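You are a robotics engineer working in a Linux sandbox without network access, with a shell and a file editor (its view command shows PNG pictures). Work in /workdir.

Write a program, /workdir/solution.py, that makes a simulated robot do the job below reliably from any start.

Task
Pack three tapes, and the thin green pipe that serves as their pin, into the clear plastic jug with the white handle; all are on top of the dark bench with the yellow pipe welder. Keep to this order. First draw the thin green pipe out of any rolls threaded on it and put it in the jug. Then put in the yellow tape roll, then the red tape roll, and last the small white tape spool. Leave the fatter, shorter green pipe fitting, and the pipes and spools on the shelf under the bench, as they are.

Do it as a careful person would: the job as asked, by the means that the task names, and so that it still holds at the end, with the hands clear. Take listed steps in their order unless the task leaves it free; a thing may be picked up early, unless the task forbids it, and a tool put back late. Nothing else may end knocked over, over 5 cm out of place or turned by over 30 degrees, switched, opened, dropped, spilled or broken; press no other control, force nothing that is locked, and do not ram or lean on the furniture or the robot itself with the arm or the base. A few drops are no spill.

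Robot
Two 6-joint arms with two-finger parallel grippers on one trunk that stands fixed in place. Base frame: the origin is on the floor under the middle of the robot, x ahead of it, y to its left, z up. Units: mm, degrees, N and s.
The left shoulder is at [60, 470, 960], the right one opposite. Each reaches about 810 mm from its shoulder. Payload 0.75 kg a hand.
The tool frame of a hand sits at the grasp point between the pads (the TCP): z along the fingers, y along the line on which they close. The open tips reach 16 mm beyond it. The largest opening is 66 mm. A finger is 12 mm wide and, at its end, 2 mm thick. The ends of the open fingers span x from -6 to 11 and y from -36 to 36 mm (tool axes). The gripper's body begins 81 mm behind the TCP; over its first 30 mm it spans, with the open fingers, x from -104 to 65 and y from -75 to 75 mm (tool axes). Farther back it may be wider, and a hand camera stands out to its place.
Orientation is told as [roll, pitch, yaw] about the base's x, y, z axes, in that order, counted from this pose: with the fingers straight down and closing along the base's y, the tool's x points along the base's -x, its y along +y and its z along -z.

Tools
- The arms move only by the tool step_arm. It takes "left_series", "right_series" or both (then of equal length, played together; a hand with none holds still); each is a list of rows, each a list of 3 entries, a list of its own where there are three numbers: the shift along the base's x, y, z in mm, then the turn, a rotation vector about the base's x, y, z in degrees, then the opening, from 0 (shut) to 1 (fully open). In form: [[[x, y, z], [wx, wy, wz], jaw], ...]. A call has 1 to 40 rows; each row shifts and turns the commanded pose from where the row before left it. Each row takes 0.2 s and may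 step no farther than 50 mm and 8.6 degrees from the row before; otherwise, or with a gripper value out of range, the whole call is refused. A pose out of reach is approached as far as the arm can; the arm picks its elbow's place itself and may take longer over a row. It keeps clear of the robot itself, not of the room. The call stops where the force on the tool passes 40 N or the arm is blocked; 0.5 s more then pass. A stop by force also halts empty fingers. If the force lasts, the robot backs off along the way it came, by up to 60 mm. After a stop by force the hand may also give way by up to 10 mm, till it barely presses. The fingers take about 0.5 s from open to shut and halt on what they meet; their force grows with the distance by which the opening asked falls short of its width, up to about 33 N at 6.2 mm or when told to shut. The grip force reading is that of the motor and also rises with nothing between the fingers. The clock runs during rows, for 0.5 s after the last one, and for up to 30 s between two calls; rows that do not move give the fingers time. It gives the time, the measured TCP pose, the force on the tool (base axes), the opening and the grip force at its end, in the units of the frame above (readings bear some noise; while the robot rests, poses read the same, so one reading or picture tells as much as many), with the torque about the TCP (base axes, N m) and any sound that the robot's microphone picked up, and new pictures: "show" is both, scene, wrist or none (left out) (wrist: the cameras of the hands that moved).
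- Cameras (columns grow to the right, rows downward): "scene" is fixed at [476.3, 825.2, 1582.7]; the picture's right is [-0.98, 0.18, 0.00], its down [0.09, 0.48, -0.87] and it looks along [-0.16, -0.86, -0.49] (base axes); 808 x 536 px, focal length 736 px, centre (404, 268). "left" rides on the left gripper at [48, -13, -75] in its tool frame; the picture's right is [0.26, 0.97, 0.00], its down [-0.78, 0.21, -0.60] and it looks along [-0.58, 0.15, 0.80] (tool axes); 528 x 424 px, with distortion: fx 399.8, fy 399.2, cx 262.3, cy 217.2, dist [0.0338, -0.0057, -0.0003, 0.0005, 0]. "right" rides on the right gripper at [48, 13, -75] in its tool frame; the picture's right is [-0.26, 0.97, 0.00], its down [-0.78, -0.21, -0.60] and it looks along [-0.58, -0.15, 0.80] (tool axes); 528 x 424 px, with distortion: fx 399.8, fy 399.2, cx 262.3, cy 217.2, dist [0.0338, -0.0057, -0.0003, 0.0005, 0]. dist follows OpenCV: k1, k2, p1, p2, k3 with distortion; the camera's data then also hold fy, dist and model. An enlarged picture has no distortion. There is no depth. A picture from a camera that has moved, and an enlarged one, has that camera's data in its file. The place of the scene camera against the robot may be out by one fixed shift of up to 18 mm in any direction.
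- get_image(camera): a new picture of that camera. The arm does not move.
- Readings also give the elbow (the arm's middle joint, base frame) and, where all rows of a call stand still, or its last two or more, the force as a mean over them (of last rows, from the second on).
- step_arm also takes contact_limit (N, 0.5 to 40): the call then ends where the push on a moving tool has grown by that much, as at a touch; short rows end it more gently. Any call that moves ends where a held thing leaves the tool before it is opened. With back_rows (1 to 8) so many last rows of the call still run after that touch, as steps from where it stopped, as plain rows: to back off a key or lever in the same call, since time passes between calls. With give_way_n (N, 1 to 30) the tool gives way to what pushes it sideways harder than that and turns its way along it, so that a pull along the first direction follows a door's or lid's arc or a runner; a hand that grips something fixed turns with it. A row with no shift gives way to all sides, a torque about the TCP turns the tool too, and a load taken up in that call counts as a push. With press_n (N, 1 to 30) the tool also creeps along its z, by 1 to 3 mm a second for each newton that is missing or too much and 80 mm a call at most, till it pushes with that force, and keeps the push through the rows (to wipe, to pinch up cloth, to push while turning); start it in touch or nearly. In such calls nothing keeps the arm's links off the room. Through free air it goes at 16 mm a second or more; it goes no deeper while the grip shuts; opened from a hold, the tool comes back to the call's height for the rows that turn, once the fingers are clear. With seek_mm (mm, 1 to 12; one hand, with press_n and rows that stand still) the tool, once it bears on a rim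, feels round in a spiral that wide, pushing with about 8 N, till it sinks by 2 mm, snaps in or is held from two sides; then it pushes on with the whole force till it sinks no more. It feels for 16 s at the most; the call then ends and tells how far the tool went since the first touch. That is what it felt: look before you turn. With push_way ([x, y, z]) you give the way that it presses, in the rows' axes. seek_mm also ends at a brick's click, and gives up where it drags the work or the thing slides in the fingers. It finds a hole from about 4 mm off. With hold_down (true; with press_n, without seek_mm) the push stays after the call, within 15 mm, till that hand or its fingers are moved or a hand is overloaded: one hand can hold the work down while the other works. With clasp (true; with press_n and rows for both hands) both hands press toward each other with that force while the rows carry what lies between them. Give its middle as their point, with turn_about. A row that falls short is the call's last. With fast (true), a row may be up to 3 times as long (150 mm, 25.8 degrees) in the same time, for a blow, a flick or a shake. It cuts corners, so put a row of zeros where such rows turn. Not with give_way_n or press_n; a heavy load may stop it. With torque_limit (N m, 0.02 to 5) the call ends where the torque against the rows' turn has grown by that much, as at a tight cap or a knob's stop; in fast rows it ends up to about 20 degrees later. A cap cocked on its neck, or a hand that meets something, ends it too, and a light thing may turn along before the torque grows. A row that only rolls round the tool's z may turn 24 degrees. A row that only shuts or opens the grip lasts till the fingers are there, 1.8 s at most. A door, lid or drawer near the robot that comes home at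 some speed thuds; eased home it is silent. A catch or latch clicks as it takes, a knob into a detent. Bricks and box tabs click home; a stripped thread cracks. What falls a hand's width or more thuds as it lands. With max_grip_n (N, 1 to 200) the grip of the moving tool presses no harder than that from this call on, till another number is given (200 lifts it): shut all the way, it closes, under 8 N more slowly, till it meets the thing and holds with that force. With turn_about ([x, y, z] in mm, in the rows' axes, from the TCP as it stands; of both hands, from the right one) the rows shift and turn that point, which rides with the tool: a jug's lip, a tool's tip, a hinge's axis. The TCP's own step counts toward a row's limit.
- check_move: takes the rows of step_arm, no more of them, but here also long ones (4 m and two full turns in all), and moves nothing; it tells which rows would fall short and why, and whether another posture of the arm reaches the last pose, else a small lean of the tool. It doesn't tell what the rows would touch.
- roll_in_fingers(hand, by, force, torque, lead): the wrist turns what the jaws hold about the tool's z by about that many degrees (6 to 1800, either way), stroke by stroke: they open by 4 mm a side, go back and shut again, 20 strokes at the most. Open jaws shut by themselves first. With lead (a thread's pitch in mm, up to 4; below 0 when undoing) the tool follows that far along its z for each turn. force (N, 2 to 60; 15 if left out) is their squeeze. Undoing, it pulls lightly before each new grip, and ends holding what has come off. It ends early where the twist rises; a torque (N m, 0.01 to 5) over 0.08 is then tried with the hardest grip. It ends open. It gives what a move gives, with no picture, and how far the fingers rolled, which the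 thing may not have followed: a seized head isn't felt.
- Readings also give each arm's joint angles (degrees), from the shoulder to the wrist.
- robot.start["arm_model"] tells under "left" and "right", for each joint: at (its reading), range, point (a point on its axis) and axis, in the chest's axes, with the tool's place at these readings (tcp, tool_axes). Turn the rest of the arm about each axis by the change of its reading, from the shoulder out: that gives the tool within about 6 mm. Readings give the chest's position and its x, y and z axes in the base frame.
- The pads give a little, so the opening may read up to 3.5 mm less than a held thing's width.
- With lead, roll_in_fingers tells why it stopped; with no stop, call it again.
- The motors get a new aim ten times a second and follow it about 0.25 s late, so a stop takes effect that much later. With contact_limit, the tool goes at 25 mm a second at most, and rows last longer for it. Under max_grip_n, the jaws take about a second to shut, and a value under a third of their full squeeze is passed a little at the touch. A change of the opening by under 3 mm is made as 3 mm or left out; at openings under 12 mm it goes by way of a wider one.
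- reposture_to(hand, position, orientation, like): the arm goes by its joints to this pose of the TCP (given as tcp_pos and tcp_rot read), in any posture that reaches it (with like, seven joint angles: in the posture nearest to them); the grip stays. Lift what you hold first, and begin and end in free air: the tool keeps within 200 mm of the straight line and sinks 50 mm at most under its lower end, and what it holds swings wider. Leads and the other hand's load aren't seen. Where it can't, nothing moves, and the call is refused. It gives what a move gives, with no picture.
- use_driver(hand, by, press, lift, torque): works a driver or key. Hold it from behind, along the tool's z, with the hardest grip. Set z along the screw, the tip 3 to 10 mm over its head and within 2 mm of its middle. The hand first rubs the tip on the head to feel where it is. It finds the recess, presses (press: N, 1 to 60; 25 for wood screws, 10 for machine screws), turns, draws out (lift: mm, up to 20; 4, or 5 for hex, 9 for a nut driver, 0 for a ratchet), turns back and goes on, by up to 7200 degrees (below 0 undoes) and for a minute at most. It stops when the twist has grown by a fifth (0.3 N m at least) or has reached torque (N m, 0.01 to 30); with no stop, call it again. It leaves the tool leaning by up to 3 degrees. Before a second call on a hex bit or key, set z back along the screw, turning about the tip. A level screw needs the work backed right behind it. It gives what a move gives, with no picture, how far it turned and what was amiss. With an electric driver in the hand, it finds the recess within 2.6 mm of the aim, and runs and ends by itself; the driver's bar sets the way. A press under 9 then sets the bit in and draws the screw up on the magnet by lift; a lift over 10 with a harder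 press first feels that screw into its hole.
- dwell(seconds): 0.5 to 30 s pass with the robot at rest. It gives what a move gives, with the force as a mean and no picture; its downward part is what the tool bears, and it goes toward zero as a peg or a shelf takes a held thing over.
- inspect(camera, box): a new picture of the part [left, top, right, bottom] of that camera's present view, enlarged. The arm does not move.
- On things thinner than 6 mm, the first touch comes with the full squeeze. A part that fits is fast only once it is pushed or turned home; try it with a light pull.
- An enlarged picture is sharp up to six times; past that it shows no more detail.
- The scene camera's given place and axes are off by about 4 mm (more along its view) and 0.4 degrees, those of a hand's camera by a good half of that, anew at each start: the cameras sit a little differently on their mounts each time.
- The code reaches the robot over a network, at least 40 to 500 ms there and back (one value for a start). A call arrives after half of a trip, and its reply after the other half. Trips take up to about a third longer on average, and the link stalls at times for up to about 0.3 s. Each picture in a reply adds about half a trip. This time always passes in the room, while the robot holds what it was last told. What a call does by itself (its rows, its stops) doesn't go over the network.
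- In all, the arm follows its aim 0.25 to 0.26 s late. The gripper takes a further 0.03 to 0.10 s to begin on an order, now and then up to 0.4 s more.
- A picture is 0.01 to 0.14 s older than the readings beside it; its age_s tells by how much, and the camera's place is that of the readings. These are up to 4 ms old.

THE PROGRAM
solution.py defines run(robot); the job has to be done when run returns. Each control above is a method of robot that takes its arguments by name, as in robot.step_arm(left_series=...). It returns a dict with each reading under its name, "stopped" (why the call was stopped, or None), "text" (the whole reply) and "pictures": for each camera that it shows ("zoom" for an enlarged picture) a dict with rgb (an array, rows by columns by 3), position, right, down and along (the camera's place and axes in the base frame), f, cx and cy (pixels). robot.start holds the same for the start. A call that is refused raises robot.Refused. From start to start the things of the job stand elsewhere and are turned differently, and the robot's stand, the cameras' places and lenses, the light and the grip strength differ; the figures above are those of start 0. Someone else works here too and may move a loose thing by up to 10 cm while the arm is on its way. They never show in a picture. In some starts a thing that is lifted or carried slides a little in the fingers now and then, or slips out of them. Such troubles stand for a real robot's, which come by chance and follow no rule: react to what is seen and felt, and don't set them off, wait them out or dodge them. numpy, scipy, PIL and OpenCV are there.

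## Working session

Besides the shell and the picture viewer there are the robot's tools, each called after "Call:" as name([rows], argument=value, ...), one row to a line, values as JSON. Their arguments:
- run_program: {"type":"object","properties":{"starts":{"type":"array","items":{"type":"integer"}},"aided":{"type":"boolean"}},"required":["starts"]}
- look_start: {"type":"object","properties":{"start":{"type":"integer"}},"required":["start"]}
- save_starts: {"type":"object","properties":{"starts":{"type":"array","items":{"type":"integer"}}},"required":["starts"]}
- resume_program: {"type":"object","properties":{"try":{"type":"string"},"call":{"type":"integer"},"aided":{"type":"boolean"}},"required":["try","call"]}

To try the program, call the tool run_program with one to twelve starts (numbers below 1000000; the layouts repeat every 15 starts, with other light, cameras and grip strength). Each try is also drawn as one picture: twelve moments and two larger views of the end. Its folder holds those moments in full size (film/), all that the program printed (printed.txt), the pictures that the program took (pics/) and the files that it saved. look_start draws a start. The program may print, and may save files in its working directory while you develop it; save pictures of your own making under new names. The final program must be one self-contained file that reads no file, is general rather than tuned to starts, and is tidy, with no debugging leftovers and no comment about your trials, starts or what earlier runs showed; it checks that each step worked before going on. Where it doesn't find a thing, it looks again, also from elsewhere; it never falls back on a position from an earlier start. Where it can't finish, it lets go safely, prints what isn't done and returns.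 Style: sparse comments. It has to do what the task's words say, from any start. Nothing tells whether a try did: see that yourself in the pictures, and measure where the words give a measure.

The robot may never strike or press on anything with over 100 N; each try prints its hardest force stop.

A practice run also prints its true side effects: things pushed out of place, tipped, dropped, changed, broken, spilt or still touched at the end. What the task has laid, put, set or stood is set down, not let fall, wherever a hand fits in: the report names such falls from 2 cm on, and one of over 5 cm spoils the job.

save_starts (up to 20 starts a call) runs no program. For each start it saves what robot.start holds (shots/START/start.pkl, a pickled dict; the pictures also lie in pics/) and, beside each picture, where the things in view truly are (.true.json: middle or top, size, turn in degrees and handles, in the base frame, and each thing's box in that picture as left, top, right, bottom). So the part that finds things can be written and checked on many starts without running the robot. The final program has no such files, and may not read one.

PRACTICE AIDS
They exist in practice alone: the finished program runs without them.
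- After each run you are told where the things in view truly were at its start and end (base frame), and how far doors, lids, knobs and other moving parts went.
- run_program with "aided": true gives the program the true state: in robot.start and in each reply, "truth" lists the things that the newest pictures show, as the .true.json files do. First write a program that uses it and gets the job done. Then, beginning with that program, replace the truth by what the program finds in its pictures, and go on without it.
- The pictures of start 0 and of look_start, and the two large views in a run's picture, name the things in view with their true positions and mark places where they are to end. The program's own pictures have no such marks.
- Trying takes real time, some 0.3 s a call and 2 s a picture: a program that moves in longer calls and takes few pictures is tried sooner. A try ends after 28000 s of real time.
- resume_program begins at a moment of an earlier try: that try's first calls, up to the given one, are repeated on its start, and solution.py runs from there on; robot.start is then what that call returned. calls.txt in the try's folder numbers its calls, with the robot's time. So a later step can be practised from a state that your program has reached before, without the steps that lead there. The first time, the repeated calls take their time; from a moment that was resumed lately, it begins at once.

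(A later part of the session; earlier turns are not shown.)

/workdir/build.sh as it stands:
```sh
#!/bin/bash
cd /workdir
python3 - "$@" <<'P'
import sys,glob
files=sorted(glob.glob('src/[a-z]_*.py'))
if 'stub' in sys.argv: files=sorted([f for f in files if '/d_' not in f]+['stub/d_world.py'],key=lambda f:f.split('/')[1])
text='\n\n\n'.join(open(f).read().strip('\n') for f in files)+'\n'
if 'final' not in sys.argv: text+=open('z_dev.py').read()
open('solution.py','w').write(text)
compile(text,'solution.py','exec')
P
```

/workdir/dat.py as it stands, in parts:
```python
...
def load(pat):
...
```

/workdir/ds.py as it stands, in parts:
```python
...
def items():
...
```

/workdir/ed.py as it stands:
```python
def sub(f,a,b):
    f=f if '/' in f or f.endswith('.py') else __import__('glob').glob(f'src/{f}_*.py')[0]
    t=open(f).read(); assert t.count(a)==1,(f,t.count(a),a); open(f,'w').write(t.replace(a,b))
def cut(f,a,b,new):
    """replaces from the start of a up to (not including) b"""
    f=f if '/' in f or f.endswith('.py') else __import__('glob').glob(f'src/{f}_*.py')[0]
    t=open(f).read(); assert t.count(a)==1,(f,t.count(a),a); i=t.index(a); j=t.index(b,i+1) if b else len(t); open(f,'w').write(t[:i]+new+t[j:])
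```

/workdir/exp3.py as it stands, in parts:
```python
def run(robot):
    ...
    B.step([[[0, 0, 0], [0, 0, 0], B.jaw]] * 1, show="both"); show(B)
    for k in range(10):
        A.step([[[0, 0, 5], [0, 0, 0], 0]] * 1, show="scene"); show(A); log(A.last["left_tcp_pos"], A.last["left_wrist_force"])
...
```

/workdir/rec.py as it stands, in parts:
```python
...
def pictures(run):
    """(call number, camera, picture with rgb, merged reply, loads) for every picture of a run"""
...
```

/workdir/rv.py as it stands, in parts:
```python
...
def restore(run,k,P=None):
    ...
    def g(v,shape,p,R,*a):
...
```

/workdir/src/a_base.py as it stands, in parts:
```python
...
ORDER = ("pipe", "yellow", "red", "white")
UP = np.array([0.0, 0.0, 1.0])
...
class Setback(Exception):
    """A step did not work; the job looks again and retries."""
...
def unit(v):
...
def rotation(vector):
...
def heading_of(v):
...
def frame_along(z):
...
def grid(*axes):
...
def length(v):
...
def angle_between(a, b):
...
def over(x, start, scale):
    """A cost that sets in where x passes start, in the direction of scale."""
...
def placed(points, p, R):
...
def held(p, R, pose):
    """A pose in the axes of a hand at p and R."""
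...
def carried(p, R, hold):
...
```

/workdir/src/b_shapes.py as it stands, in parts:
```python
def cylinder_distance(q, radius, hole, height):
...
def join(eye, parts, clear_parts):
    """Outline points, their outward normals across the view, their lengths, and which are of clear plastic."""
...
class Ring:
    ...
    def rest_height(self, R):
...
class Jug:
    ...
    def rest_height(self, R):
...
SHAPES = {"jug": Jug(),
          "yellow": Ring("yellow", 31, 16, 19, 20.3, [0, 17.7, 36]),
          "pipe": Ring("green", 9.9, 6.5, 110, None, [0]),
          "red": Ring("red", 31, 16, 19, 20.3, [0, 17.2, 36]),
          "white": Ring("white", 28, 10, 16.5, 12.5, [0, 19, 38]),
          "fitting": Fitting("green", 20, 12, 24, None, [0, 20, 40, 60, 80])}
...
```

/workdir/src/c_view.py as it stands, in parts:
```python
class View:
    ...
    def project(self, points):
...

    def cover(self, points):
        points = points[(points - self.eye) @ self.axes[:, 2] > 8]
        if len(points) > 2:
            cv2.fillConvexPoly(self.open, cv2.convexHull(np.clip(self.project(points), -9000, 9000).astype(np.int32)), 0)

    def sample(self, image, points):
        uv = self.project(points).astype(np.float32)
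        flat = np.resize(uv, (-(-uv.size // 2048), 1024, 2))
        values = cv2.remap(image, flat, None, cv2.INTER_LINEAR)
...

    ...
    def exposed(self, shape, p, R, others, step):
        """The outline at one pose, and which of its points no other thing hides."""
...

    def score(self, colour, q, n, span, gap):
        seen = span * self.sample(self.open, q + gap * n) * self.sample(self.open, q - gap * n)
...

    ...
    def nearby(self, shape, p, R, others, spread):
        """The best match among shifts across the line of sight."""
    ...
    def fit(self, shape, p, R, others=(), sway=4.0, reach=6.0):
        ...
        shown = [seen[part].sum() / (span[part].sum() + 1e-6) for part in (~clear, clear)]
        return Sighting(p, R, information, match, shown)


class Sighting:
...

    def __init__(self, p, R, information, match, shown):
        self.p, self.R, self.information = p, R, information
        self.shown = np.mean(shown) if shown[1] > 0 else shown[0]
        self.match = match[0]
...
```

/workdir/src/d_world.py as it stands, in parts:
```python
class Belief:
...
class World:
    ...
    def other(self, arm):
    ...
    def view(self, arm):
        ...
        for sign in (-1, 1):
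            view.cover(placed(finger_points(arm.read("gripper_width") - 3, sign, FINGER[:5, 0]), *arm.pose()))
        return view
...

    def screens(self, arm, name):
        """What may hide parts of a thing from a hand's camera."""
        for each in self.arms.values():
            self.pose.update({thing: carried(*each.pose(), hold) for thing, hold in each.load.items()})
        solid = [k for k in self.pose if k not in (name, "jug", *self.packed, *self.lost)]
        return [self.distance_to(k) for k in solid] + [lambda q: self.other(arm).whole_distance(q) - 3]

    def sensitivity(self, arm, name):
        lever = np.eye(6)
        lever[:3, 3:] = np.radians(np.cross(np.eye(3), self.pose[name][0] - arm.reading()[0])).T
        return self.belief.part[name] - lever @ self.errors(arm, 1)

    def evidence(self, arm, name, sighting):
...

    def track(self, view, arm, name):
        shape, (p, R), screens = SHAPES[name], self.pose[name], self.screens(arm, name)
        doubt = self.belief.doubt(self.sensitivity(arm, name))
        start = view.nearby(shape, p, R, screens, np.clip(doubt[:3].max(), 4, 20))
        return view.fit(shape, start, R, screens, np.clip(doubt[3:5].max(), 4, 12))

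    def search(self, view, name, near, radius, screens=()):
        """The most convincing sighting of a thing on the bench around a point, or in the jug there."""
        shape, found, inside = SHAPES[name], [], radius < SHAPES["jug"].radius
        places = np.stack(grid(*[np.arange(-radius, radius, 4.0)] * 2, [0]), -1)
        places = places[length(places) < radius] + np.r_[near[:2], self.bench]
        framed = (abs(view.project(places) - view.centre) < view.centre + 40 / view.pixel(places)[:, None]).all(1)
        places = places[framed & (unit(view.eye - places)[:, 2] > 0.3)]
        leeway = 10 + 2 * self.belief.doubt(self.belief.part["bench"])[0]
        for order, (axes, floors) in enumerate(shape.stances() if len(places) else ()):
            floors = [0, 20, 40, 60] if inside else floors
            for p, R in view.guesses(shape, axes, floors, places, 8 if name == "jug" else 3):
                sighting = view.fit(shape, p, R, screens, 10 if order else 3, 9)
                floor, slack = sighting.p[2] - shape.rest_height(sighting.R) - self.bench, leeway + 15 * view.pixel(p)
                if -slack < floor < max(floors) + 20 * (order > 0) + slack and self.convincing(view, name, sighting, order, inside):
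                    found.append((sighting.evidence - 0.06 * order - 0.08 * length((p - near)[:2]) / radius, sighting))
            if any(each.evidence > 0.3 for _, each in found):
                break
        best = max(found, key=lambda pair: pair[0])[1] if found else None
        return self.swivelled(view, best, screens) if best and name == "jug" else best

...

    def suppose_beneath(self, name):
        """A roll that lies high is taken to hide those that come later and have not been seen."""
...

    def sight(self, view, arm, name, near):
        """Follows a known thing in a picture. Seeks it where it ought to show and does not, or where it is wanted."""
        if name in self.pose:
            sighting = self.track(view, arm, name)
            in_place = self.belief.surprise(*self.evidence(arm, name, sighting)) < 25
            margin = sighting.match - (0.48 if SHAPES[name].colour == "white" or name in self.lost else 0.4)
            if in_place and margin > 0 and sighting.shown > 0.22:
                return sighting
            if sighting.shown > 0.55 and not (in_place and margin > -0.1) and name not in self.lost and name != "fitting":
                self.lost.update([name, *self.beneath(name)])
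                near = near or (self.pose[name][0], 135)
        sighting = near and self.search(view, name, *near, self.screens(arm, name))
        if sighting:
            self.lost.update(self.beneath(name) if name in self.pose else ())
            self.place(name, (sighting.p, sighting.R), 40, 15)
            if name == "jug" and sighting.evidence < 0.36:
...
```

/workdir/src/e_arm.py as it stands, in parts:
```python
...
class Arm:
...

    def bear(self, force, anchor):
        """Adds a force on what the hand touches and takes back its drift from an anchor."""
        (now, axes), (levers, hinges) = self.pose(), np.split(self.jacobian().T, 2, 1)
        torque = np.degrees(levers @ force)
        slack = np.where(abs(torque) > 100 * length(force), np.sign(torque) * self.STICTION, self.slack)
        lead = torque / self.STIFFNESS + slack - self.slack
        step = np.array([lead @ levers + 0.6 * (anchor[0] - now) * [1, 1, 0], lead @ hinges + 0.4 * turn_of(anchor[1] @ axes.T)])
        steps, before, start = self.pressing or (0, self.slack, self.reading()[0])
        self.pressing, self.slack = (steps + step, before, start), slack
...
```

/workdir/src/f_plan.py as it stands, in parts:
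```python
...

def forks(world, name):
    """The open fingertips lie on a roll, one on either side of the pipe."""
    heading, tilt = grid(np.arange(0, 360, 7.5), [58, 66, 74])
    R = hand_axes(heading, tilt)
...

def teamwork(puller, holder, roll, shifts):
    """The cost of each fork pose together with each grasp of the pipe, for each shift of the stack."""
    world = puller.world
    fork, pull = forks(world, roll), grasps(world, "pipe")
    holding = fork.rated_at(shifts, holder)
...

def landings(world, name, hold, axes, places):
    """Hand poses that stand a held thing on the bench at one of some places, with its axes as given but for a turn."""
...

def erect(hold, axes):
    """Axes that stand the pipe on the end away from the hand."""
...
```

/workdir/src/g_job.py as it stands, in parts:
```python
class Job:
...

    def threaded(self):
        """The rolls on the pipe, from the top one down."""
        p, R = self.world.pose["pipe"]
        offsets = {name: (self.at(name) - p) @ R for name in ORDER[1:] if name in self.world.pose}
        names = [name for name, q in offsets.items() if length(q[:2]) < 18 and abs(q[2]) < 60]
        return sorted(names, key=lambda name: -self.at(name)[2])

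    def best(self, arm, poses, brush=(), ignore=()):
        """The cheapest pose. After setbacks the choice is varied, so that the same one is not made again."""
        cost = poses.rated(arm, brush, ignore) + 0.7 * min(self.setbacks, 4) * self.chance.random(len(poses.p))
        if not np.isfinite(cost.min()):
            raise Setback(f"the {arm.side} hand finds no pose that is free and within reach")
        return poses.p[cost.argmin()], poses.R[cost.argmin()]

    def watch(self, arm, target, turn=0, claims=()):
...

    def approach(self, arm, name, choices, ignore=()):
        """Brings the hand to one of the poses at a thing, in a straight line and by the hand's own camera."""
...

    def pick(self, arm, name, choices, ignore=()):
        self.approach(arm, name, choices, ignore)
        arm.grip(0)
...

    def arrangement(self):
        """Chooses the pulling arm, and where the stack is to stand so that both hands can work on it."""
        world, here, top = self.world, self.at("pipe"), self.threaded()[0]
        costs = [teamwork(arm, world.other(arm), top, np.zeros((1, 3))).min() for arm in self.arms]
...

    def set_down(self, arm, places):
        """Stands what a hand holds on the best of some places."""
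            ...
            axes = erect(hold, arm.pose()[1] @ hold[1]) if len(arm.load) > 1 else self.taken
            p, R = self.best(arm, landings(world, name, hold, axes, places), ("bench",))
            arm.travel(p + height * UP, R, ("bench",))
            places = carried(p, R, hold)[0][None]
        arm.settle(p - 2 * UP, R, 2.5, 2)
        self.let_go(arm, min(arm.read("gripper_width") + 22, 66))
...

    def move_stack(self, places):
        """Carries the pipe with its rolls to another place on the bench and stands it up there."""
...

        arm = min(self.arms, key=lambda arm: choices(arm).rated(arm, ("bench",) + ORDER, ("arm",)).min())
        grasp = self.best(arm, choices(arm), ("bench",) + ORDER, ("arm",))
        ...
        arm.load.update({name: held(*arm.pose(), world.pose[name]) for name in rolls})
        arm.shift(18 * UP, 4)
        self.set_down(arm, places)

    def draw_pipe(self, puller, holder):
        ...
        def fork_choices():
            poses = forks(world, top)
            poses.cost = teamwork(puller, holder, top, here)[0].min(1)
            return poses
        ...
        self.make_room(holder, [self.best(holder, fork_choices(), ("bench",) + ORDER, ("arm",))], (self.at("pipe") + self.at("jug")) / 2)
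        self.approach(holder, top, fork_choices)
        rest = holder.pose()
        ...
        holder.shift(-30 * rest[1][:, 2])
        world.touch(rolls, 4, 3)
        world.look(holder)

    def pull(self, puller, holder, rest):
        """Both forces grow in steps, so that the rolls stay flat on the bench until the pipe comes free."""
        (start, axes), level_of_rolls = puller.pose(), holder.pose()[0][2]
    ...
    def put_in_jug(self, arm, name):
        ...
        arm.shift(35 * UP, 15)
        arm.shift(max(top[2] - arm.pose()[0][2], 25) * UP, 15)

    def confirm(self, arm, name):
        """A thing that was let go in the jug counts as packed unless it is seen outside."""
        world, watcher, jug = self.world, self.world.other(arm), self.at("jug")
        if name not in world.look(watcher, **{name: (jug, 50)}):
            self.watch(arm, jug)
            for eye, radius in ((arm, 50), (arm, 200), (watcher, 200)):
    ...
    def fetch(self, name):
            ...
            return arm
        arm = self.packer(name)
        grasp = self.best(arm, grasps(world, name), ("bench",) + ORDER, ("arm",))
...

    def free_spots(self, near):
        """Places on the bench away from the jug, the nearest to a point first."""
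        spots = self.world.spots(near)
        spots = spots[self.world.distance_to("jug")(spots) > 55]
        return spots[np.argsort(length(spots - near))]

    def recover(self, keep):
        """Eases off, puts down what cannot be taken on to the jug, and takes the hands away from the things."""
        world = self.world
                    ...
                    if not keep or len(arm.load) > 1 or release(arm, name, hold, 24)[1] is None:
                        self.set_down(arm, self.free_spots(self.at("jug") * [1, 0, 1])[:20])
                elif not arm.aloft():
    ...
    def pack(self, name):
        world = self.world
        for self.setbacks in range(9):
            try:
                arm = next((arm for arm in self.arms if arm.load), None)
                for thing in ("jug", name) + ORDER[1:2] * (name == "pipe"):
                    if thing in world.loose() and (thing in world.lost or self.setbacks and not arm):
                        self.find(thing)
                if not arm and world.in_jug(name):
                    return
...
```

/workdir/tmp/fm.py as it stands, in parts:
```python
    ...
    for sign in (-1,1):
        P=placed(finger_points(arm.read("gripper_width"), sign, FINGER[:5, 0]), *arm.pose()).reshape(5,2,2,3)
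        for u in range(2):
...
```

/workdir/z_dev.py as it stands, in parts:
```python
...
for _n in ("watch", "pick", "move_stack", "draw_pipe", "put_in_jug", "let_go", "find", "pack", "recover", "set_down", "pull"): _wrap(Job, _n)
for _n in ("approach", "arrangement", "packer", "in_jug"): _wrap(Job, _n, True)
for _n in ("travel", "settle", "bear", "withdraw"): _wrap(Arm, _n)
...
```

View /workdir/tmp/m.png

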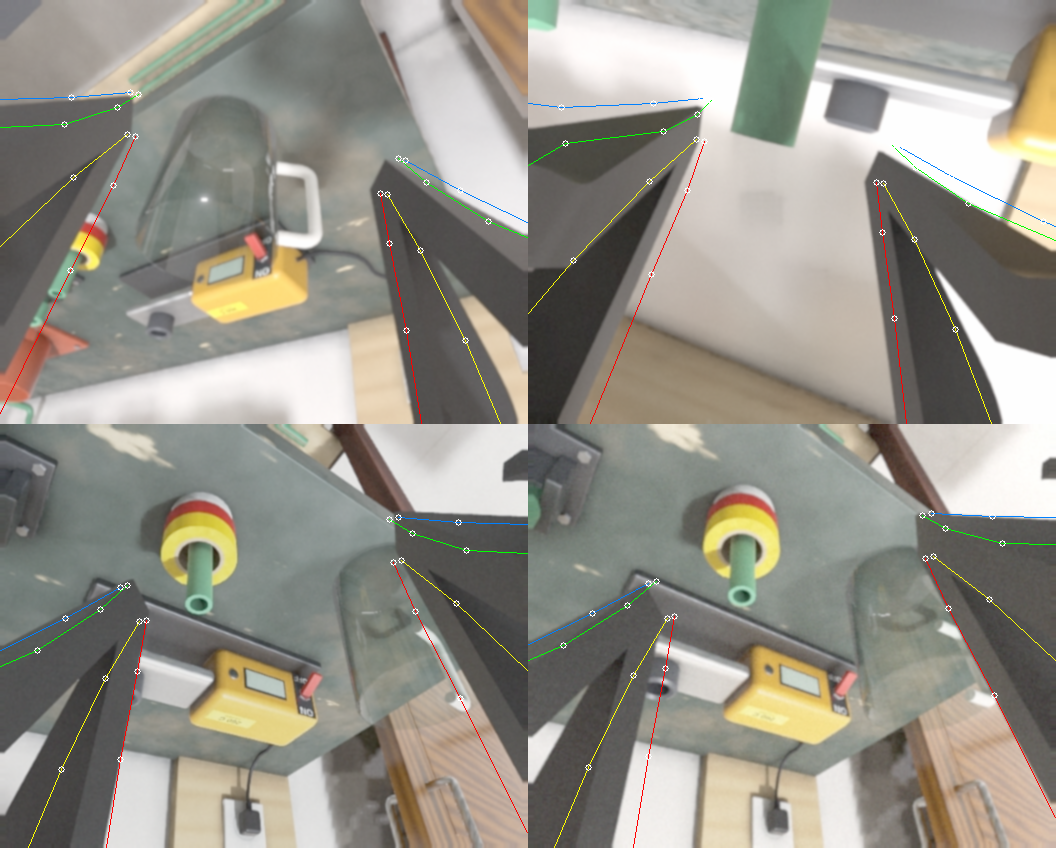

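```bash
cd /workdir && python3 lg.py 014_start43 0 14 -q | cut -c1-200 | head -20; grep -n "^pull" -A22 runs/014_start30/log.txt | cut -c1-190 | sed 's/  */ /g' | grep -v "^[0-9]*-bear" | head -64
```

```text
find yellow
1 s P488,-140,915/0 J479,-31,935/0 T490,-140,904/0 T490,-140,885/0 W488,-140,868/0
 => hint [ 487 -141 924 ]
3 r  | y485,-142,898/0* p484,-142,909/0 r485,-142,880/0* w483,-142,862/0* lost fj b854 
pack pipe
find jug
4 s 
 => hint [457 -33 953]
6 r  | y485,-142,897/0* p485,-141,908/0 r485,-142,880/0* w483,-142,862/0* j458,-32,926/1* lost fj b854 
8 r  | y486,-142,899/0 p486,-140,908/0 r486,-141,880/0 w484,-141,862/0 j457,-31,927/0 lost f b854 
arrangement
 => arrangement (left [-30 318 0 ])
move_stack [[456 178 908]]
SETBACK in move_stack the left hand finds no pose that is free and within reach
recover True
find jug
10 r  | j457,-31,927/0 y486,-141,899/0 p486,-140,908/0 r486,-141,880/0 w485,-141,862/0 lost f b854 
find pipe
12 r  | j457,-31,927/0 y486,-141,899/0 p486,-140,909/0 r487,-141,880/0 w485,-140,862/0 lost f b854 
find yellow
72:pull right left ([ 433. -182.8 927.7] R(-44,66))
74- 28 l 37.8 2 [ -1.2 2.3 -22.2] -> [ 429.1 -188.2 932.5] [ -3.3 -67. -42.7] F [-7. 21. 20.] w 45.9 
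76- 29 r 38.7 2 [ 7.2 3.4 31.9] -> [ 439.6 -191.2 968.4] [ 0.4 -36. 88.9] F [-11. -5. -18.] w 18.5 
78- 30 r 39.7 2 [0.5 0.2 4.6] -> [ 440.5 -190.8 970.1] [ 0.1 -36. 89.2] F [ -8. -4. -19.] w 18.5 
80- 31 l 40.7 2 [ -1.3 1.4 -13.9] -> [ 429. -189. 932.5] [ -3.1 -66.9 -43. ] F [-8. 24. 26.] w 45.9 
82- 32 r 41.6 2 [-0.2 -0.1 4.6] -> [ 440.8 -190.7 970.8] [ 0. -36.1 89.2] F [ 5. 2. -15.] w 18.5 
84- 33 r 42.6 2 [-0.3 -0.1 4.6] -> [ 441.1 -190.4 971.5] [ 0. -36.3 89.2] F [ 10. 4. -16.] w 18.5 
86- 34 l 44.0 2 [ -1.2 1.9 -13.9] -> [ 428.7 -189.7 933. ] [ -3.2 -66.7 -43.1] F [-1. 6. 2.] w 45.9 stopped in row 2 (left hand): the force on the tool passed its limit at 40 N (the 
87-SETBACK in bear the left arm was stopped: stopped in row 2 (left hand): the force on the tool passed its limit at 40 N (the readings are from after the stop); the commanded pose is now th
88-SETBACK in pull the left arm was stopped: stopped in row 2 (left hand): the force on the tool passed its limit at 40 N (the readings are from after the stop); the commanded pose is now th
89- 35 r 45.3 3 [ -4.7 -2. -40.5] -> [ 442.3 -189.9 966.9] [ 1. -36.1 88.3] F [-12. -8. 21.] w 18.5 
90-settle right [ 436.1 -191.4 965.4] R(90,35) 4 2
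91- 36 r 46.1 1 [-3.8 -2.1 15.8] -> [ 439.6 -190.6 966.9] [ 0.6 -36.3 88.6] F [16. 6. 18.] w 18.5 
92-let_go right 38
93- 37 r 47.9 2 [0. 0. 0.] -> [ 438.9 -191.1 966.8] [ 0.7 -36.3 88.6] F [2. 1. 1.] w 38.6 right hand out of reach, approached as far as the arm can: row 1 (row 1: the arm can't take t
94-SETBACK in draw_pipe the left arm was stopped: stopped in row 2 (left hand): the force on the tool passed its limit at 40 N (the readings are from after the stop); the commanded pose is n
--
178:pull right left ([ 432.6 -184.2 926.6] R(-45,65))
180- 74 l 98.4 2 [ -1.7 1.9 -22.2] -> [ 428.1 -189.8 932.4] [ -3.4 -66.7 -43.1] F [ 4. -16. 18.] w 45.9 
182- 75 r 99.3 2 [ 7.2 3.6 31.9] -> [ 437.9 -190.7 968.8] [ -0.6 -34.1 89.2] F [-13. -6. -18.] w 18.5 
184- 76 r 100.3 2 [-0.1 0.3 4.6] -> [ 438.5 -190.7 969.9] [ -0.6 -34.1 89.1] F [ -6. -2. -17.] w 18.5 
186- 77 l 101.2 2 [ -0.9 1.6 -13.9] -> [ 427.9 -189.8 932.3] [ -3.3 -66.7 -43.2] F [-5. 10. 22.] w 45.9 
188- 78 r 102.2 2 [-0.4 0.3 4.6] -> [ 438.9 -190.3 970.9] [ -0.7 -34.3 89.2] F [ 9. 3. -15.] w 18.5 
190- 79 r 103.2 2 [-0.7 0.1 4.6] -> [ 438.9 -190.1 971.2] [ -0.7 -34.4 89.1] F [ 5. 2. -20.] w 18.5 
192- 80 l 104.1 2 [ -0.6 1.8 -13.9] -> [ 428.3 -189.4 932.2] [ -3.6 -66.7 -42.7] F [-9. 25. 29.] w 45.9 
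194- 81 r 105.1 2 [-0.7 -0.1 4.6] -> [ 439.1 -190.1 972.3] [ -0.8 -34.4 89.1] F [ 12. 5. -18.] w 18.5 
196- 82 r 106.0 2 [-0.8 -0.1 4.6] -> [ 439.3 -190.4 974. ] [ -0.6 -34.9 88.7] F [ 13. 5. -20.] w 18.5 
198- 83 l 107.2 2 [ -0.9 1.2 -11.1] -> [ 429.1 -189.7 933.1] [ -3.6 -66.6 -42.4] F [ 0. -1. 1.] w 45.9 stopped in row 2 (left hand): the force on the tool passed its limit at 40 N (th
199-SETBACK in bear the left arm was stopped: stopped in row 2 (left hand): the force on the tool passed its limit at 40 N (the readings are from after the stop); the commanded pose is now t
200-SETBACK in pull the left arm was stopped: stopped in row 2 (left hand): the force on the tool passed its limit at 40 N (the readings are from after the stop); the commanded pose is now t
--
296:pull right left ([ 430.3 -183.7 925.4] R(-45,74))
298- 127 l 164.6 2 [ -1.2 2.5 -21.9] -> [ 423.2 -188.8 928.6] [ -4.7 -74.2 -41.8] F [-1. 2. 17.] w 45.9 
300- 128 r 165.6 2 [ 7.5 4.5 32.7] -> [ 436.4 -192.2 965.8] [ 0.6 -25.7 73. ] F [-10. -7. -18.] w 18.2 
302- 129 r 166.5 2 [0.1 0.8 4.7] -> [ 436.9 -191.5 966.4] [ 0.4 -25.8 73.1] F [ -5. -5. -18.] w 18.2 
304- 130 l 167.5 2 [ -0.8 1.5 -13.7] -> [ 423.3 -188.8 928.6] [ -4.6 -74.1 -41.9] F [-6. 12. 26.] w 45.9 
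306- 131 r 168.4 2 [-0.3 0.3 4.8] -> [ 436.8 -191.3 967.2] [ 0.4 -25.9 72.9] F [ -0. -2. -19.] w 18.2 
308- 132 r 169.4 2 [-0.2 0.2 4.8] -> [ 436.9 -191.2 967.6] [ 0.4 -26. 73. ] F [ 5. 0. -20.] w 18.2 
310- 133 l 170.3 2 [ -0.8 1.6 -13.7] -> [ 423.5 -189.2 928.6] [ -4.8 -74.1 -41.7] F [-9. 18. 31.] w 45.9 
312- 134 r 171.3 2 [-0.5 0. 4.8] -> [ 437.5 -191. 968.9] [ 0.3 -26.2 73.2] F [ 12. 5. -18.] w 18.2 
314- 135 r 172.3 2 [-0.6 0. 4.8] -> [ 437. -190.8 970.5] [ 0.4 -26.3 73. ] F [ 6. 1. -25.] w 18.2 
316- 136 l 173.2 2 [ -0.8 1.5 -11. ] -> [ 423.7 -189.6 928.3] [ -5.1 -74.3 -41.4] F [-5. 9. 31.] w 45.9 
318- 137 r 174.2 2 [-1.2 -2.9 5. ] -> [ 436.9 -187.3 1002.2] [ -1.4 -29. 73.7] F [ 1. 1. -9.] w 18.2 
```

```bash
cd /workdir && python3 - <<'P'
from ed import *
cut('c','    def cover(self, points):','    def sample(','''    def cover(self, points):
        """Masks a finger. Its place in the picture is known only roughly, so its darkness marks the edge."""
        points, hull, square = points[(points - self.eye) @ self.axes[:, 2] > 8], np.zeros_like(self.open), np.ones((29, 29))
        cv2.fillConvexPoly(hull, cv2.convexHull(np.clip(self.project(points), -9000, 9000).astype(np.int32)), 1)
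        dark = self.light < np.median(self.light[hull > 0]) + 0.45
        self.open *= 1 - cv2.dilate(np.maximum(cv2.erode(hull, square), cv2.dilate(hull, square) * dark), square[:5, :5])

''')
sub('c','''    def score(self, colour, q, n, span, gap):''','''    def in_view(self, shape, p, R, others, spread):
        """The least share of the coloured outline that shows, over shifts across the line of sight."""
        shares = []
        for shift in frame_along(p - self.eye).T[[0, 1, 0, 1]] * spread * np.c_[[1, 1, -1, -1]]:
            q, _, span, clear, bare = self.exposed(shape, p + shift, R, others, 6)
            shares.append((span * bare * self.sample(self.open, q))[~clear].sum() / (span[~clear].sum() + 1e-6))
        return min(shares)

    def score(self, colour, q, n, span, gap):''')
sub('c','return Sighting(p, R, information, match, shown)','return Sighting(p, R, information, match, shown, seen[~clear].sum() / pixel)')
sub('c','''    def __init__(self, p, R, information, match, shown):
        self.p, self.R, self.information = p, R, information
''','''    def __init__(self, p, R, information, match, shown, pixels):
        self.p, self.R, self.information = p, R, information
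        self.enough = shown[0] > 0.3 or pixels > 170
''')
sub('d','''arm.read("gripper_width") - 3, sign''','''arm.read("gripper_width"), sign''')
cut('d','    def screens(self, arm, name):','    def sensitivity(','''    def screens(self, arm, name):
        """What may hide parts of a thing from a hand's camera. Whatever a roll lies on hides the pipe as well."""
        for each in self.arms.values():
            self.pose.update({thing: carried(*each.pose(), hold) for thing, hold in each.load.items()})
        solid = [k for k in self.pose if k not in (name, "jug", *self.packed, *self.lost)]
        screens = [self.distance_to(k) for k in solid] + [lambda q: self.other(arm).whole_distance(q) - 3]
        for p, R in (self.pose[k] for k in solid if k in ORDER[1:] and k in self.loose() and name == "pipe"):
            if abs(R[2, 2]) > 0.95:
                screens.append(lambda q, p=p: cylinder_distance(q - p + 30 * UP, 28, -28, 60))
        return screens

''')
cut('d','    def track(self, view, arm, name):','    def search(','''    def track(self, view, arm, name):
        """A sighting where the thing is thought to be, or None, and whether the picture shows that it is not there."""
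        shape, (p, R), screens = SHAPES[name], self.pose[name], self.screens(arm, name)
        doubt = self.belief.doubt(self.sensitivity(arm, name))
        spread, margin = np.clip(doubt[:3].max(), 4, 20), -1
        for start in (view.nearby(shape, p, R, screens, spread), p):
            sighting = view.fit(shape, start, R, screens, np.clip(doubt[3:5].max(), 4, 12))
            if self.belief.surprise(*self.evidence(arm, name, sighting)) < 25:
                margin = max(margin, sighting.match - (0.48 if shape.colour == "white" or name in self.lost else 0.4))
                if margin > 0:
                    return sighting if sighting.enough else None, False
        return None, margin < -0.1 and view.in_view(shape, p, R, screens, 2 * spread) > 0.55

    def pin(self, view, screens):
        """The pipe, if it is seen to run through a roll."""
        for name, offset in (("yellow", 10), ("red", 28), ("white", 47)):
            if name in self.loose() and name not in self.lost:
                p, R = self.pose[name]
                for start in (p + offset * R[:, 2], p - offset * R[:, 2]):
                    sighting = view.fit(SHAPES["pipe"], start, R, screens, 3, 9)
                    floor = sighting.p[2] - SHAPES["pipe"].rest_height(sighting.R) - min(self.bench, p[2] - 45)
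                    if sighting.match > 0.48 and sighting.enough and length(np.cross(sighting.p - p, R[:, 2])) < 14 and floor > -12:
                        return sighting

''')
sub('d','''    def suppose_beneath(''','''    def threaded(self):
        """The rolls that the pipe runs through, from the top one down."""
        if "pipe" not in self.pose or "pipe" in self.packed:
            return []
        axis = placed(np.arange(-55, 56, 5)[:, None] * UP, *self.pose["pipe"])
        poses = {name: self.pose[name] for name in ORDER[1:] if name in self.pose}
        names = [name for name, (p, R) in poses.items() if cylinder_distance((axis - p) @ R, 27, -27, 12).min() < 0]
        return sorted(names, key=lambda name: -poses[name][0][2])

    def lose(self, name):
        """What lay under a thing or ran through it is in doubt with it."""
        self.lost.update([name, *self.beneath(name) * (name in ORDER[1:]), *["pipe"] * (name in self.threaded()[:1])])

    def suppose_beneath(''')
cut('d','    def sight(self, view, arm, name, near):','            self.place(name, (sighting.p, sighting.R), 40, 15)','''    def sight(self, view, arm, name, near):
        """Follows a known thing in a picture. Seeks it where it ought to show and does not, or where it is wanted."""
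        if name in self.pose:
            sighting, gone = self.track(view, arm, name)
            if sighting:
                return sighting
            if gone and name not in self.lost and name != "fitting":
                self.lose(name)
                near = near or (self.pose[name][0], 135)
        screens = self.screens(arm, name)
        sighting = name == "pipe" and name in self.lost and self.pin(view, screens) or near and self.search(view, name, *near, screens)
        if sighting:
            if name in self.pose and name not in self.lost:
                self.lose(name)
''')
cut('g','    def threaded(self):','    def best(','')
t=open('src/g_job.py').read().replace('self.threaded()','world.threaded()').replace('world, here, top = self.world, self.at("pipe"), world.threaded()[0]','world, here, top = self.world, self.at("pipe"), self.world.threaded()[0]').replace('world, rolls, unseen = self.world, world.threaded()','world, rolls, unseen = self.world, self.world.threaded()').replace('world, top, here = self.world, world.threaded()[0]','world, top, here = self.world, self.world.threaded()[0]')
open('src/g_job.py','w').write(t)
cut('e','    def bear(self, force, anchor):','        step = np.array','''    def bear(self, force, anchor):
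        """Adds an upright force on what the hand touches, and takes back its sideways force and its drift from an anchor."""
        (now, axes), (levers, hinges) = self.pose(), np.split(self.jacobian().T, 2, 1)
        torque = np.degrees(levers @ force)
        slack = np.where(abs(torque) > 100 * length(force), np.sign(torque) * self.STICTION, self.slack)
        torque += np.degrees(levers @ (0.6 * self.read("wrist_force") * [1, 1, 0])) * bool(self.pressing)
        lead = torque / self.STIFFNESS + slack - self.slack
''')
P
./build.sh && cat > tmp/l13.py <<'P'
import sys; sys.path.insert(0,'/workdir')
from rv import *
exec(open('src/g_job.py').read())
w,cam,wanted,T=restore('runs/014_start43',10)
j=Job.__new__(Job); j.world=w; j.arms=list(w.arms.values()); j.setbacks=0; j.chance=np.random.default_rng(0)
w.home={'yellow':w.pose['yellow'][0],'jug':w.pose['jug'][0]}
print(w.back,w.bench,w.pose['jug'][0],heading_of(w.pose['jug'][1][:,0]))
places=np.array([[456,178,908.]]); unseen=ORDER+('arm',)
for arm in j.arms:
    poses=grasps(w,'pipe'); c=poses.rated(arm,('bench',)+ORDER,('arm',)); print(arm.side,np.isfinite(c).sum())
    for k in np.argsort(c)[:12]:
        hold=held(poses.p[k],poses.R[k],w.pose['pipe']); L=landings(w,'pipe',hold,erect(hold,w.pose['pipe'][1]),places)
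        s=arm.strain(L.p,L.R); g=arm.clearance(L.p,L.R,20,('bench',),unseen); b=s.argmin()
        print('  ',round(c[k],1),round(heading_of(poses.R[k][:,2])),round(angle_between(poses.R[k][:,2],-UP)),'strain',s.min().round(1),'gap',g[b].round(),L.rated(arm,('bench',),unseen).min())
P
python3 tmp/l13.py
```

```text
586.4982894723951 853.5679124530745 [457.5 -31.7 927.6] 5.024294856933747
left 0
   inf 1 15 strain 0.0 gap 60.0 0.06922571084488056
   inf 0 25 strain 0.0 gap 60.0 0.0749160338640123
   inf 0 35 strain 0.0 gap 60.0 0.09359266332909207
   inf 0 45 strain 0.7 gap 60.0 0.7071792622385259
   inf 0 55 strain 1.6 gap 47.0 1.6005501882183966
   inf 0 65 strain 1.7 gap 15.0 1.9090524120689585
   inf 16 15 strain 0.0 gap 60.0 0.13567318919812127
   inf 15 25 strain 0.0 gap 60.0 0.15301922439511684
   inf 15 35 strain 0.0 gap 60.0 0.17165665656689455
   inf 15 45 strain 0.7 gap 60.0 0.7537179807587573
   inf 15 55 strain 1.6 gap 47.0 1.5815870400367338
   inf 15 65 strain 1.7 gap 15.0 1.8308789212961645
right 53
   0.2 45 35 strain inf gap 38.0 inf
   0.3 60 35 strain inf gap 50.0 inf
   0.6 75 35 strain inf gap 60.0 inf
   0.6 60 45 strain inf gap 38.0 inf
   0.6 60 25 strain inf gap 60.0 inf
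   0.8 45 45 strain inf gap 22.0 inf
   0.8 75 25 strain inf gap 60.0 inf
   0.8 90 35 strain inf gap 60.0 inf
   0.9 75 45 strain inf gap 57.0 inf
   1.0 105 35 strain inf gap 60.0 inf
   1.0 90 25 strain inf gap 60.0 inf
   1.0 90 45 strain inf gap 60.0 inf
```

```bash
cd /workdir && cat >> tmp/l13.py <<'P'
print('---')
here=w.pose['pipe'][0]; shifts=w.spots(here)-here
t=time.time(); costs=np.array([teamwork(a,w.other(a),'yellow',shifts).min((1,2)) for a in j.arms]); print(time.time()-t)
arm=j.arms[1]; poses=grasps(w,'pipe'); c=poses.rated(arm,('bench',)+ORDER,('arm',)); ks=np.flatnonzero(np.isfinite(c))
for s,cc in zip(shifts,costs.T):
    if np.isfinite(cc.min()):
        best=(np.inf,)
        for k in ks:
            hold=held(poses.p[k],poses.R[k],w.pose['pipe']); L=landings(w,'pipe',hold,erect(hold,w.pose['pipe'][1]),(here+s)[None])
            r=L.rated(arm,('bench',),unseen).min()+c[k]
            if r<best[0]: best=(r.round(1),round(heading_of(poses.R[k][:,2])),round(angle_between(poses.R[k][:,2],-UP)))
        print(s[:2],cc,'juggap',w.distance_to('jug')(here+s).round(),'carry',best)
print([(round(heading_of(poses.R[k][:,2])),round(angle_between(poses.R[k][:,2],-UP)),c[k].round(1)) for k in ks if angle_between(poses.R[k][:,2],-UP)>50])
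P
python3 tmp/l13.py | sed -n '/---/,$p' | sed 's/np.float64//g'
```

```text
---
5.63932466506958
[ -0.4 278.5] [7.3 inf] juggap 114.0 carry (inf,)
[ -0.4 298.5] [ 5.9 18.2] juggap 133.0 carry ((11.0), 90, 65)
[ -0.4 318.5] [5.2 inf] juggap 153.0 carry (inf,)
[-15.4 218.5] [9.8 inf] juggap 52.0 carry (inf,)
[-15.4 238.5] [8.5 inf] juggap 72.0 carry (inf,)
[-15.4 258.5] [7.1 inf] juggap 92.0 carry (inf,)
[-15.4 278.5] [ 5.2 17. ] juggap 112.0 carry ((10.6), 90, 65)
[-15.4 298.5] [ 4.2 17.4] juggap 132.0 carry ((10.9), 90, 65)
[-15.4 318.5] [4.3 inf] juggap 152.0 carry (inf,)
[-30.4 218.5] [6.8 inf] juggap 51.0 carry (inf,)
[-30.4 238.5] [ 4.9 16.2] juggap 71.0 carry ((11.6), 90, 65)
[-30.4 258.5] [4.4 inf] juggap 91.0 carry ((8.4), 90, 65)
[-30.4 278.5] [ 4.  13.3] juggap 111.0 carry ((7.9), 90, 65)
[-30.4 298.5] [ 3.8 15.2] juggap 131.0 carry ((6.3), 60, 55)
[-30.4 318.5] [ 3.7 15.2] juggap 151.0 carry ((6.2), 90, 65)
[-30.4 338.5] [5.2 inf] juggap 171.0 carry (inf,)
[(15, 55, (3.9)), (15, 65, (6.4)), (30, 65, (7.8)), (45, 65, (7.8)), (60, 55, (1.9)), (60, 65, (5.2)), (75, 55, (1.9)), (75, 65, (4.7)), (90, 55, (1.9)), (90, 65, (4.4)), (105, 55, (1.9)), (105, 65, (5.7)), (120, 55, (1.9)), (120, 65, (5.9))]
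```

```bash
cd /workdir && python3 - <<'P'
from ed import *
cut('f','def landings(','def erect(','''def landings(world, name, hold, axes, places, costs):
    """Hand poses that stand a held thing on the bench at one of some places, with its axes as given but for a turn."""
    place, angle = grid(np.arange(len(places)), np.arange(-180, 180, 7.5))
    R = rotation(angle[:, None] * UP) @ axes @ hold[1].T
    centre = places[place] * [1, 1, 0] + (world.bench + SHAPES[name].rest_height(axes)) * UP
    return Poses(centre - R @ hold[0], R, 20, costs[place] + (angle / 120) ** 2)


''')
cut('g','    def approach(self','    def pick(self','''    def approach(self, arm, names, choices, ignore=()):
        """Brings the hand to one of the poses at a thing, in a straight line and by the hand's own camera."""
        world, brush, name = self.world, ("bench",) + ORDER, names[0]
        for _ in range(4):
            poses, planned = choices(), self.at(name)
            p, R = self.best(arm, poses, brush, ignore)
            backs = unit(np.array([[0.3], [0], [0.8], [2], [9]]) * UP - R[:, 2])
            views = Poses(p + 52 * backs, np.tile(R, (5, 1, 1)), poses.opening, np.arange(5) / 3 + over(-52 * backs @ R[:, 0], 13, 5))
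            back, offset, seen = (self.best(arm, views, brush, ignore)[0] - p) / 52, p - planned, set()
            arm.travel(p + 52 * back, R, jaw=poses.opening)
            if world.other(arm).aloft():
                world.check(arm)
            seen.update(world.look(arm))
            if name not in world.lost and length(self.at(name) - planned) < 14:
                planned = self.at(name)
                arm.settle(planned + offset + 24 * back, R, 2.5, 3)
                seen.update(world.look(arm))
                if seen & set(names) and name not in world.lost and length(self.at(name) - planned) < 8:
                    arm.glide(self.at(name) + offset + 11 * back, R, 6)
                    arm.settle(self.at(name) + offset, R, 2, 2)
                    return
                arm.shift(40 * back)
            if name in world.lost or not seen & set(names):
                world.lose(name)
                break
        raise Setback(f"the {name} one is not where it was seen")

''')
sub('g','self.approach(arm, name, choices, ignore)','self.approach(arm, [name], choices, ignore)')
sub('g','self.approach(holder, top, fork_choices)','self.approach(holder, [top, "pipe"], fork_choices)')
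cut('g','    def arrangement(self):','    def set_down(','''    def team(self):
        """The arm that is to pull the pipe, and the cost of the work where the stack stands."""
        costs = [teamwork(arm, self.world.other(arm), np.zeros((1, 3))).min() for arm in self.arms]
        return self.arms[np.argmin(costs)], min(costs)

    def better_places(self, cost):
        """Places where both hands can work on the stack at less than some cost, with their costs."""
        world, here = self.world, self.at("pipe")
        shifts = world.spots(here) - here
        gaps = world.distance_to("jug")(here + np.linspace(0, 1, 12)[:, None, None] * shifts)
        costs = 2 + length(shifts) / 200 + 3 * (gaps.min(0) < min(45, gaps[0, 0] - 1)) + over(gaps[-1], 80, -20)
        costs += np.min([teamwork(arm, world.other(arm), shifts).min((1, 2)) for arm in self.arms], 0)
        best = np.argsort(costs)[:min(8, (costs < cost).sum())]
        return here + shifts[best], costs[best]

''')
sub('g','def set_down(self, arm, places):','def set_down(self, arm, places, costs):')
sub('g','''landings(world, name, hold, axes, places), ("bench",))
            arm.travel(p + height * UP, R, ("bench",))
            places = carried(p, R, hold)[0][None]
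''','''landings(world, name, hold, axes, places, costs), ("bench",))
            arm.travel(p + height * UP, R, ("bench",))
            costs = costs + length((places - carried(p, R, hold)[0])[:, :2]) / 3
''')
cut('g','    def move_stack(self, places):','        arm = min(self.arms, key=lambda arm: choices','''    def move_stack(self, places, costs):
        """Carries the pipe with its rolls to another place on the bench and stands it up there."""
        world, rolls, unseen = self.world, self.world.threaded(), ORDER + ("arm",)

        def ends(p, R):
            hold = held(p, R, world.pose["pipe"])
            return landings(world, "pipe", hold, erect(hold, world.pose["pipe"][1]), places, costs)

        def choices(arm):
            poses, least = grasps(world, "pipe"), np.inf
            here, there = poses.rated(arm, ("bench",) + ORDER, ("arm",)), np.full(len(poses.p), np.inf)
            for k in np.argsort(here)[:np.isfinite(here).sum()]:
                if here[k] + costs.min() < least + 1:
                    there[k] = ends(poses.p[k], poses.R[k]).rated(arm, ("bench",), unseen).min()
                    least = min(least, here[k] + there[k])
            poses.cost = poses.cost + there
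            return poses

''')
sub('g','''        arm.shift(18 * UP, 4)
        self.set_down(arm, places)''','''        arm.shift(18 * UP, 4)
        self.set_down(arm, places, costs)''')
t=open('src/g_job.py').read().replace('teamwork(puller, holder, top, here)','teamwork(puller, holder, here)'); open('src/g_job.py','w').write(t)
sub('f','def teamwork(puller, holder, roll, shifts):','def teamwork(puller, holder, shifts):')
sub('f','fork, pull = forks(world, roll), grasps','fork, pull = forks(world), grasps')
sub('f','''def forks(world, name):
    """The open fingertips lie on a roll, one on either side of the pipe."""
''','''def forks(world):
    """The open fingertips lie on the top roll, one on either side of the pipe."""
    name = world.threaded()[0]
''')
t=open('src/g_job.py').read().replace('forks(world, top)','forks(world)'); open('src/g_job.py','w').write(t)
sub('g','''        world.touch(rolls, 4, 3)
        world.look(holder)
''','''        world.touch(rolls, 4, 3)
        if top not in world.look(holder) and not any(self.glance(holder, top, self.at(top), turn) for turn in (0, -35)):
            puller.load.update(riders)
            raise Setback("the rolls came along with the pipe")
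''')
sub('g','''        start, rolls = puller.pose(), world.threaded()
''','''        start, rolls = puller.pose(), world.threaded()
        riders = {name: held(*start, world.pose[name]) for name in rolls}
''')
cut('g','        if name == "pipe" and world.threaded():','        arm = self.packer(name)','''        if name == "pipe" and world.threaded():
            if abs(world.pose["pipe"][1][2, 2]) < 0.97:
                self.move_stack(*self.free_spots(self.at("pipe")))
            arm, cost = self.team()
            if cost > 6 + 2 * self.setbacks:
                places, costs = self.better_places(cost)
                if len(places):
                    self.move_stack(places, costs)
                    arm = self.team()[0]
            self.draw_pipe(arm, world.other(arm))
            return arm
''')
cut('g','    def free_spots(self, near):','    def recover(','''    def free_spots(self, near):
        """Places on the bench away from the jug, which cost the more the farther they lie from a point."""
        spots = self.world.spots(near)
        costs = length(spots - near) / 100 + over(self.world.distance_to("jug")(spots), 70, -10)
        best = np.argsort(costs)[:12]
        return spots[best], costs[best]

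''')
sub('g','self.set_down(arm, self.free_spots(self.at("jug") * [1, 0, 1])[:20])','self.set_down(arm, *self.free_spots(arm.pose()[0]))')
# a roll that still hangs on a finger
sub('g','''        arm.shift(max(top[2] - arm.pose()[0][2], 25) * UP, 15)
''','''        arm.shift(max(top[2] - arm.pose()[0][2], 25) * UP, 15)
        arm.load = {name: hold}
        if name in world.look(arm):
            arm.grip(0)
            raise Setback(f"the {name} one has stayed on a finger")
        arm.load, world.pose[name] = {}, carried(p + moved, R, hold)
''')
cut('g','                for thing in ("jug", name) + ORDER','                if not arm and world.in_jug','''                needed = [thing for thing in ("jug", "yellow" if name == "pipe" else name, name) if thing in world.loose()]
                for thing in dict.fromkeys(needed if self.setbacks and not arm else ()):
                    self.find(thing)
                for thing in 2 * needed:
                    if thing in world.lost:
                        self.find(thing)
''')
sub('g','range(9):','range(10):')
sub('z_dev.py','("approach", "arrangement", "packer", "in_jug")','("approach", "team", "better_places", "packer", "in_jug")')
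P
grep -n "threaded\|top\b" src/g_job.py | head -30; ./build.sh; cat > ev.py <<'P'
# re-runs all recorded looks of some runs from their state: lists refutations, and sightings far from the truth
from rv import *
for run in [r for a in sys.argv[1:] for r in sorted(glob.glob(f'runs/{a}*'))]:
    P=pictures(run); L=pickle.load(open(run+'/looks.pkl','rb')); out=[]; count={}
    for k in L:
        if not any(x[0]==k for x in P): continue
        w,cam,wanted,T=restore(run,k,P); lost=set(w.lost); w.first_eye={}; w.home={}
        seen=w.look(w.arms[cam],**wanted)
        for n in w.lost-lost: out.append(f'{k}:lost-{n[0]}')
        for n in seen:
            count[n[0]]=count.get(n[0],0)+1
            if n in T and n in w.loose() and n!='fitting' and length(w.pose[n][0]-T[n][0])>22: out.append(f'{k}:off-{n[0]}{length(w.pose[n][0]-T[n][0]):.0f}')
    print(run[5:],count,' '.join(out),flush=True)
P
time (python3 ev.py 014_start30 014_start31 014_start33 > tmp/e1 & python3 ev.py 014_start32 014_start37 014_start38 014_start39 > tmp/e2; wait); cat tmp/e1 tmp/e2
```

```text
136:        world, rolls, unseen = self.world, self.world.threaded(), ORDER + ("arm",)
163:        world, top, here = self.world, self.world.threaded()[0], np.zeros((1, 3))
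176:        self.approach(holder, [top, "pipe"], fork_choices)
180:        start, rolls = puller.pose(), world.threaded()
198:        if top not in world.look(holder) and not any(self.glance(holder, top, self.at(top), turn) for turn in (0, -35)):
241:        (top, axes), (p, R), moved = above, inside, self.at("jug") - planned
242:        arm.settle(top + moved, axes, 3, 2)
243:        count = int(length(p - top) / 38) + 1
245:            arm.glide(top + moved + s * (p - top), rotation(s * turn_of(R @ axes.T)) @ axes, 13)
251:        arm.shift(max(top[2] - arm.pose()[0][2], 25) * UP, 15)
276:        if name == "pipe" and world.threaded():
014_start30 {'y': 33, 'p': 26, 'r': 15, 'w': 16, 'j': 23} 
014_start31 {'y': 36, 'p': 37, 'r': 30, 'w': 31, 'j': 15, 'f': 10} 14:off-j39 24:lost-j 53:lost-r 53:lost-w 170:lost-j
014_start33 {'y': 26, 'p': 20, 'r': 21, 'w': 24, 'j': 23, 'f': 9} 28:lost-j 41:lost-j
014_start32 {'y': 9, 'p': 10, 'r': 8, 'w': 6, 'j': 22, 'f': 14} 3:off-p22 3:off-w22 49:lost-r 49:lost-y 49:lost-w 61:lost-j 78:lost-j 80:off-r143 83:lost-r 110:lost-w
014_start37 {'y': 21, 'p': 21, 'r': 14, 'w': 13, 'j': 22} 
014_start38 {'y': 36, 'p': 24, 'r': 22, 'w': 26, 'j': 30, 'f': 14} 3:off-y23 3:off-p22 3:off-r23 3:off-w23 10:lost-j 22:lost-j 33:lost-j 39:lost-j 39:off-j63 45:lost-j 119:lost-r 119:lost-w
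014_start39 {'y': 21, 'p': 15, 'r': 18, 'w': 18, 'f': 9, 'j': 22} 
real	2m8.281s
user	3m31.676s
sys	0m2.100s
```

```bash
cd /workdir && PRED=1 python3 rv.py 014_start31 24 014_start33 28 41 014_start38 10 39 45 | grep -v "^   \(pipe\|fitting\|yellow\|red\|white\)" | cut -c1-150 | awk '/^   jug/{c++; if(c>2)next} !/^   jug/{c=0} {print}'; python3 lg.py 014_start38 0 24 -q | grep -v "^SET\|^[a-z ]" | cut -c1-180
```

```text
24 right {}
   jug [374.2 157.4 932. ] tilt 2 match 0.48 shown 0.73
   jug [362.8 118.4 937.7] tilt 4 match 0.10 shown 0.57
seen ['yellow', 'pipe', 'red', 'white'] lost {'jug', 'fitting'}
28 right {}
   jug [400.4  69.9 932.2] tilt 1 match 0.65 shown 0.70
   jug [406.8  52.4 939.2] tilt 1 match 0.10 shown 0.83
seen ['jug', 'yellow', 'pipe', 'red', 'white'] lost {'jug', 'fitting'}
41 right {}
   jug [400.4  70.1 932.4] tilt 1 match 0.68 shown 0.81
   jug [406.2  54.  938.9] tilt 1 match 0.11 shown 0.85
seen ['jug', 'yellow', 'pipe', 'red', 'white'] lost {'jug'}
10 right {}
   jug [366.4  36.5 946.3] tilt 1 match 0.10 shown 0.87
   jug [363.7  32.6 948.4] tilt 3 match 0.13 shown 0.86
seen ['jug', 'yellow', 'pipe', 'red', 'white'] lost {'jug', 'fitting'}
39 right {'pipe': (array([ 378.1, -130.7,  919.7]), 230), 'fitting': (array([ 378.1, -130.7,  919.7]), 230)}
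   jug [351.2  30.  942.4] tilt 2 match 0.35 shown 0.63
   jug [372.9  38.9 939.5] tilt 4 match 0.18 shown 0.74
seen ['jug', 'yellow', 'pipe', 'red', 'white', 'fitting'] lost {'jug'}
45 right {}
   jug [370.3  45.7 937.2] tilt 1 match 0.59 shown 0.77
   jug [369.9  45.2 937.5] tilt 1 match 0.58 shown 0.76
seen ['jug', 'yellow', 'pipe', 'red', 'white'] lost {'jug'}
1 s P388,-140,915/0 J370,59,935/0 T390,-140,904/0 T390,-140,885/0 W388,-140,868/0
3 r  | y377,-125,917/2* p382,-118,920/0 r378,-125,899/0* w377,-124,880/0* lost fj b865 
4 s 
7 l  | y378,-127,910/0 p377,-127,920/0 w377,-127,874/0 j370,42,939/0 lost f b865 
10 r  | y379,-128,910/0 p378,-128,920/0 r379,-128,892/0 w378,-128,875/0 lost fj b866 
15 l  | y380,-129,910/0 p378,-129,920/0 w378,-129,874/0 j370,42,939/0 lost f b866 
17 r  | y379,-129,910/0 p378,-129,920/0 r380,-129,892/0 w378,-129,874/0 lost f b865 
18 r  | y379,-129,910/0 p377,-129,920/0 r379,-129,892/0 w378,-129,874/0 lost f b865 
22 r  | j360,51,939/1* y379,-130,910/0 p377,-129,920/0 r379,-129,892/0 w378,-129,874/0 lost fj b865 
```

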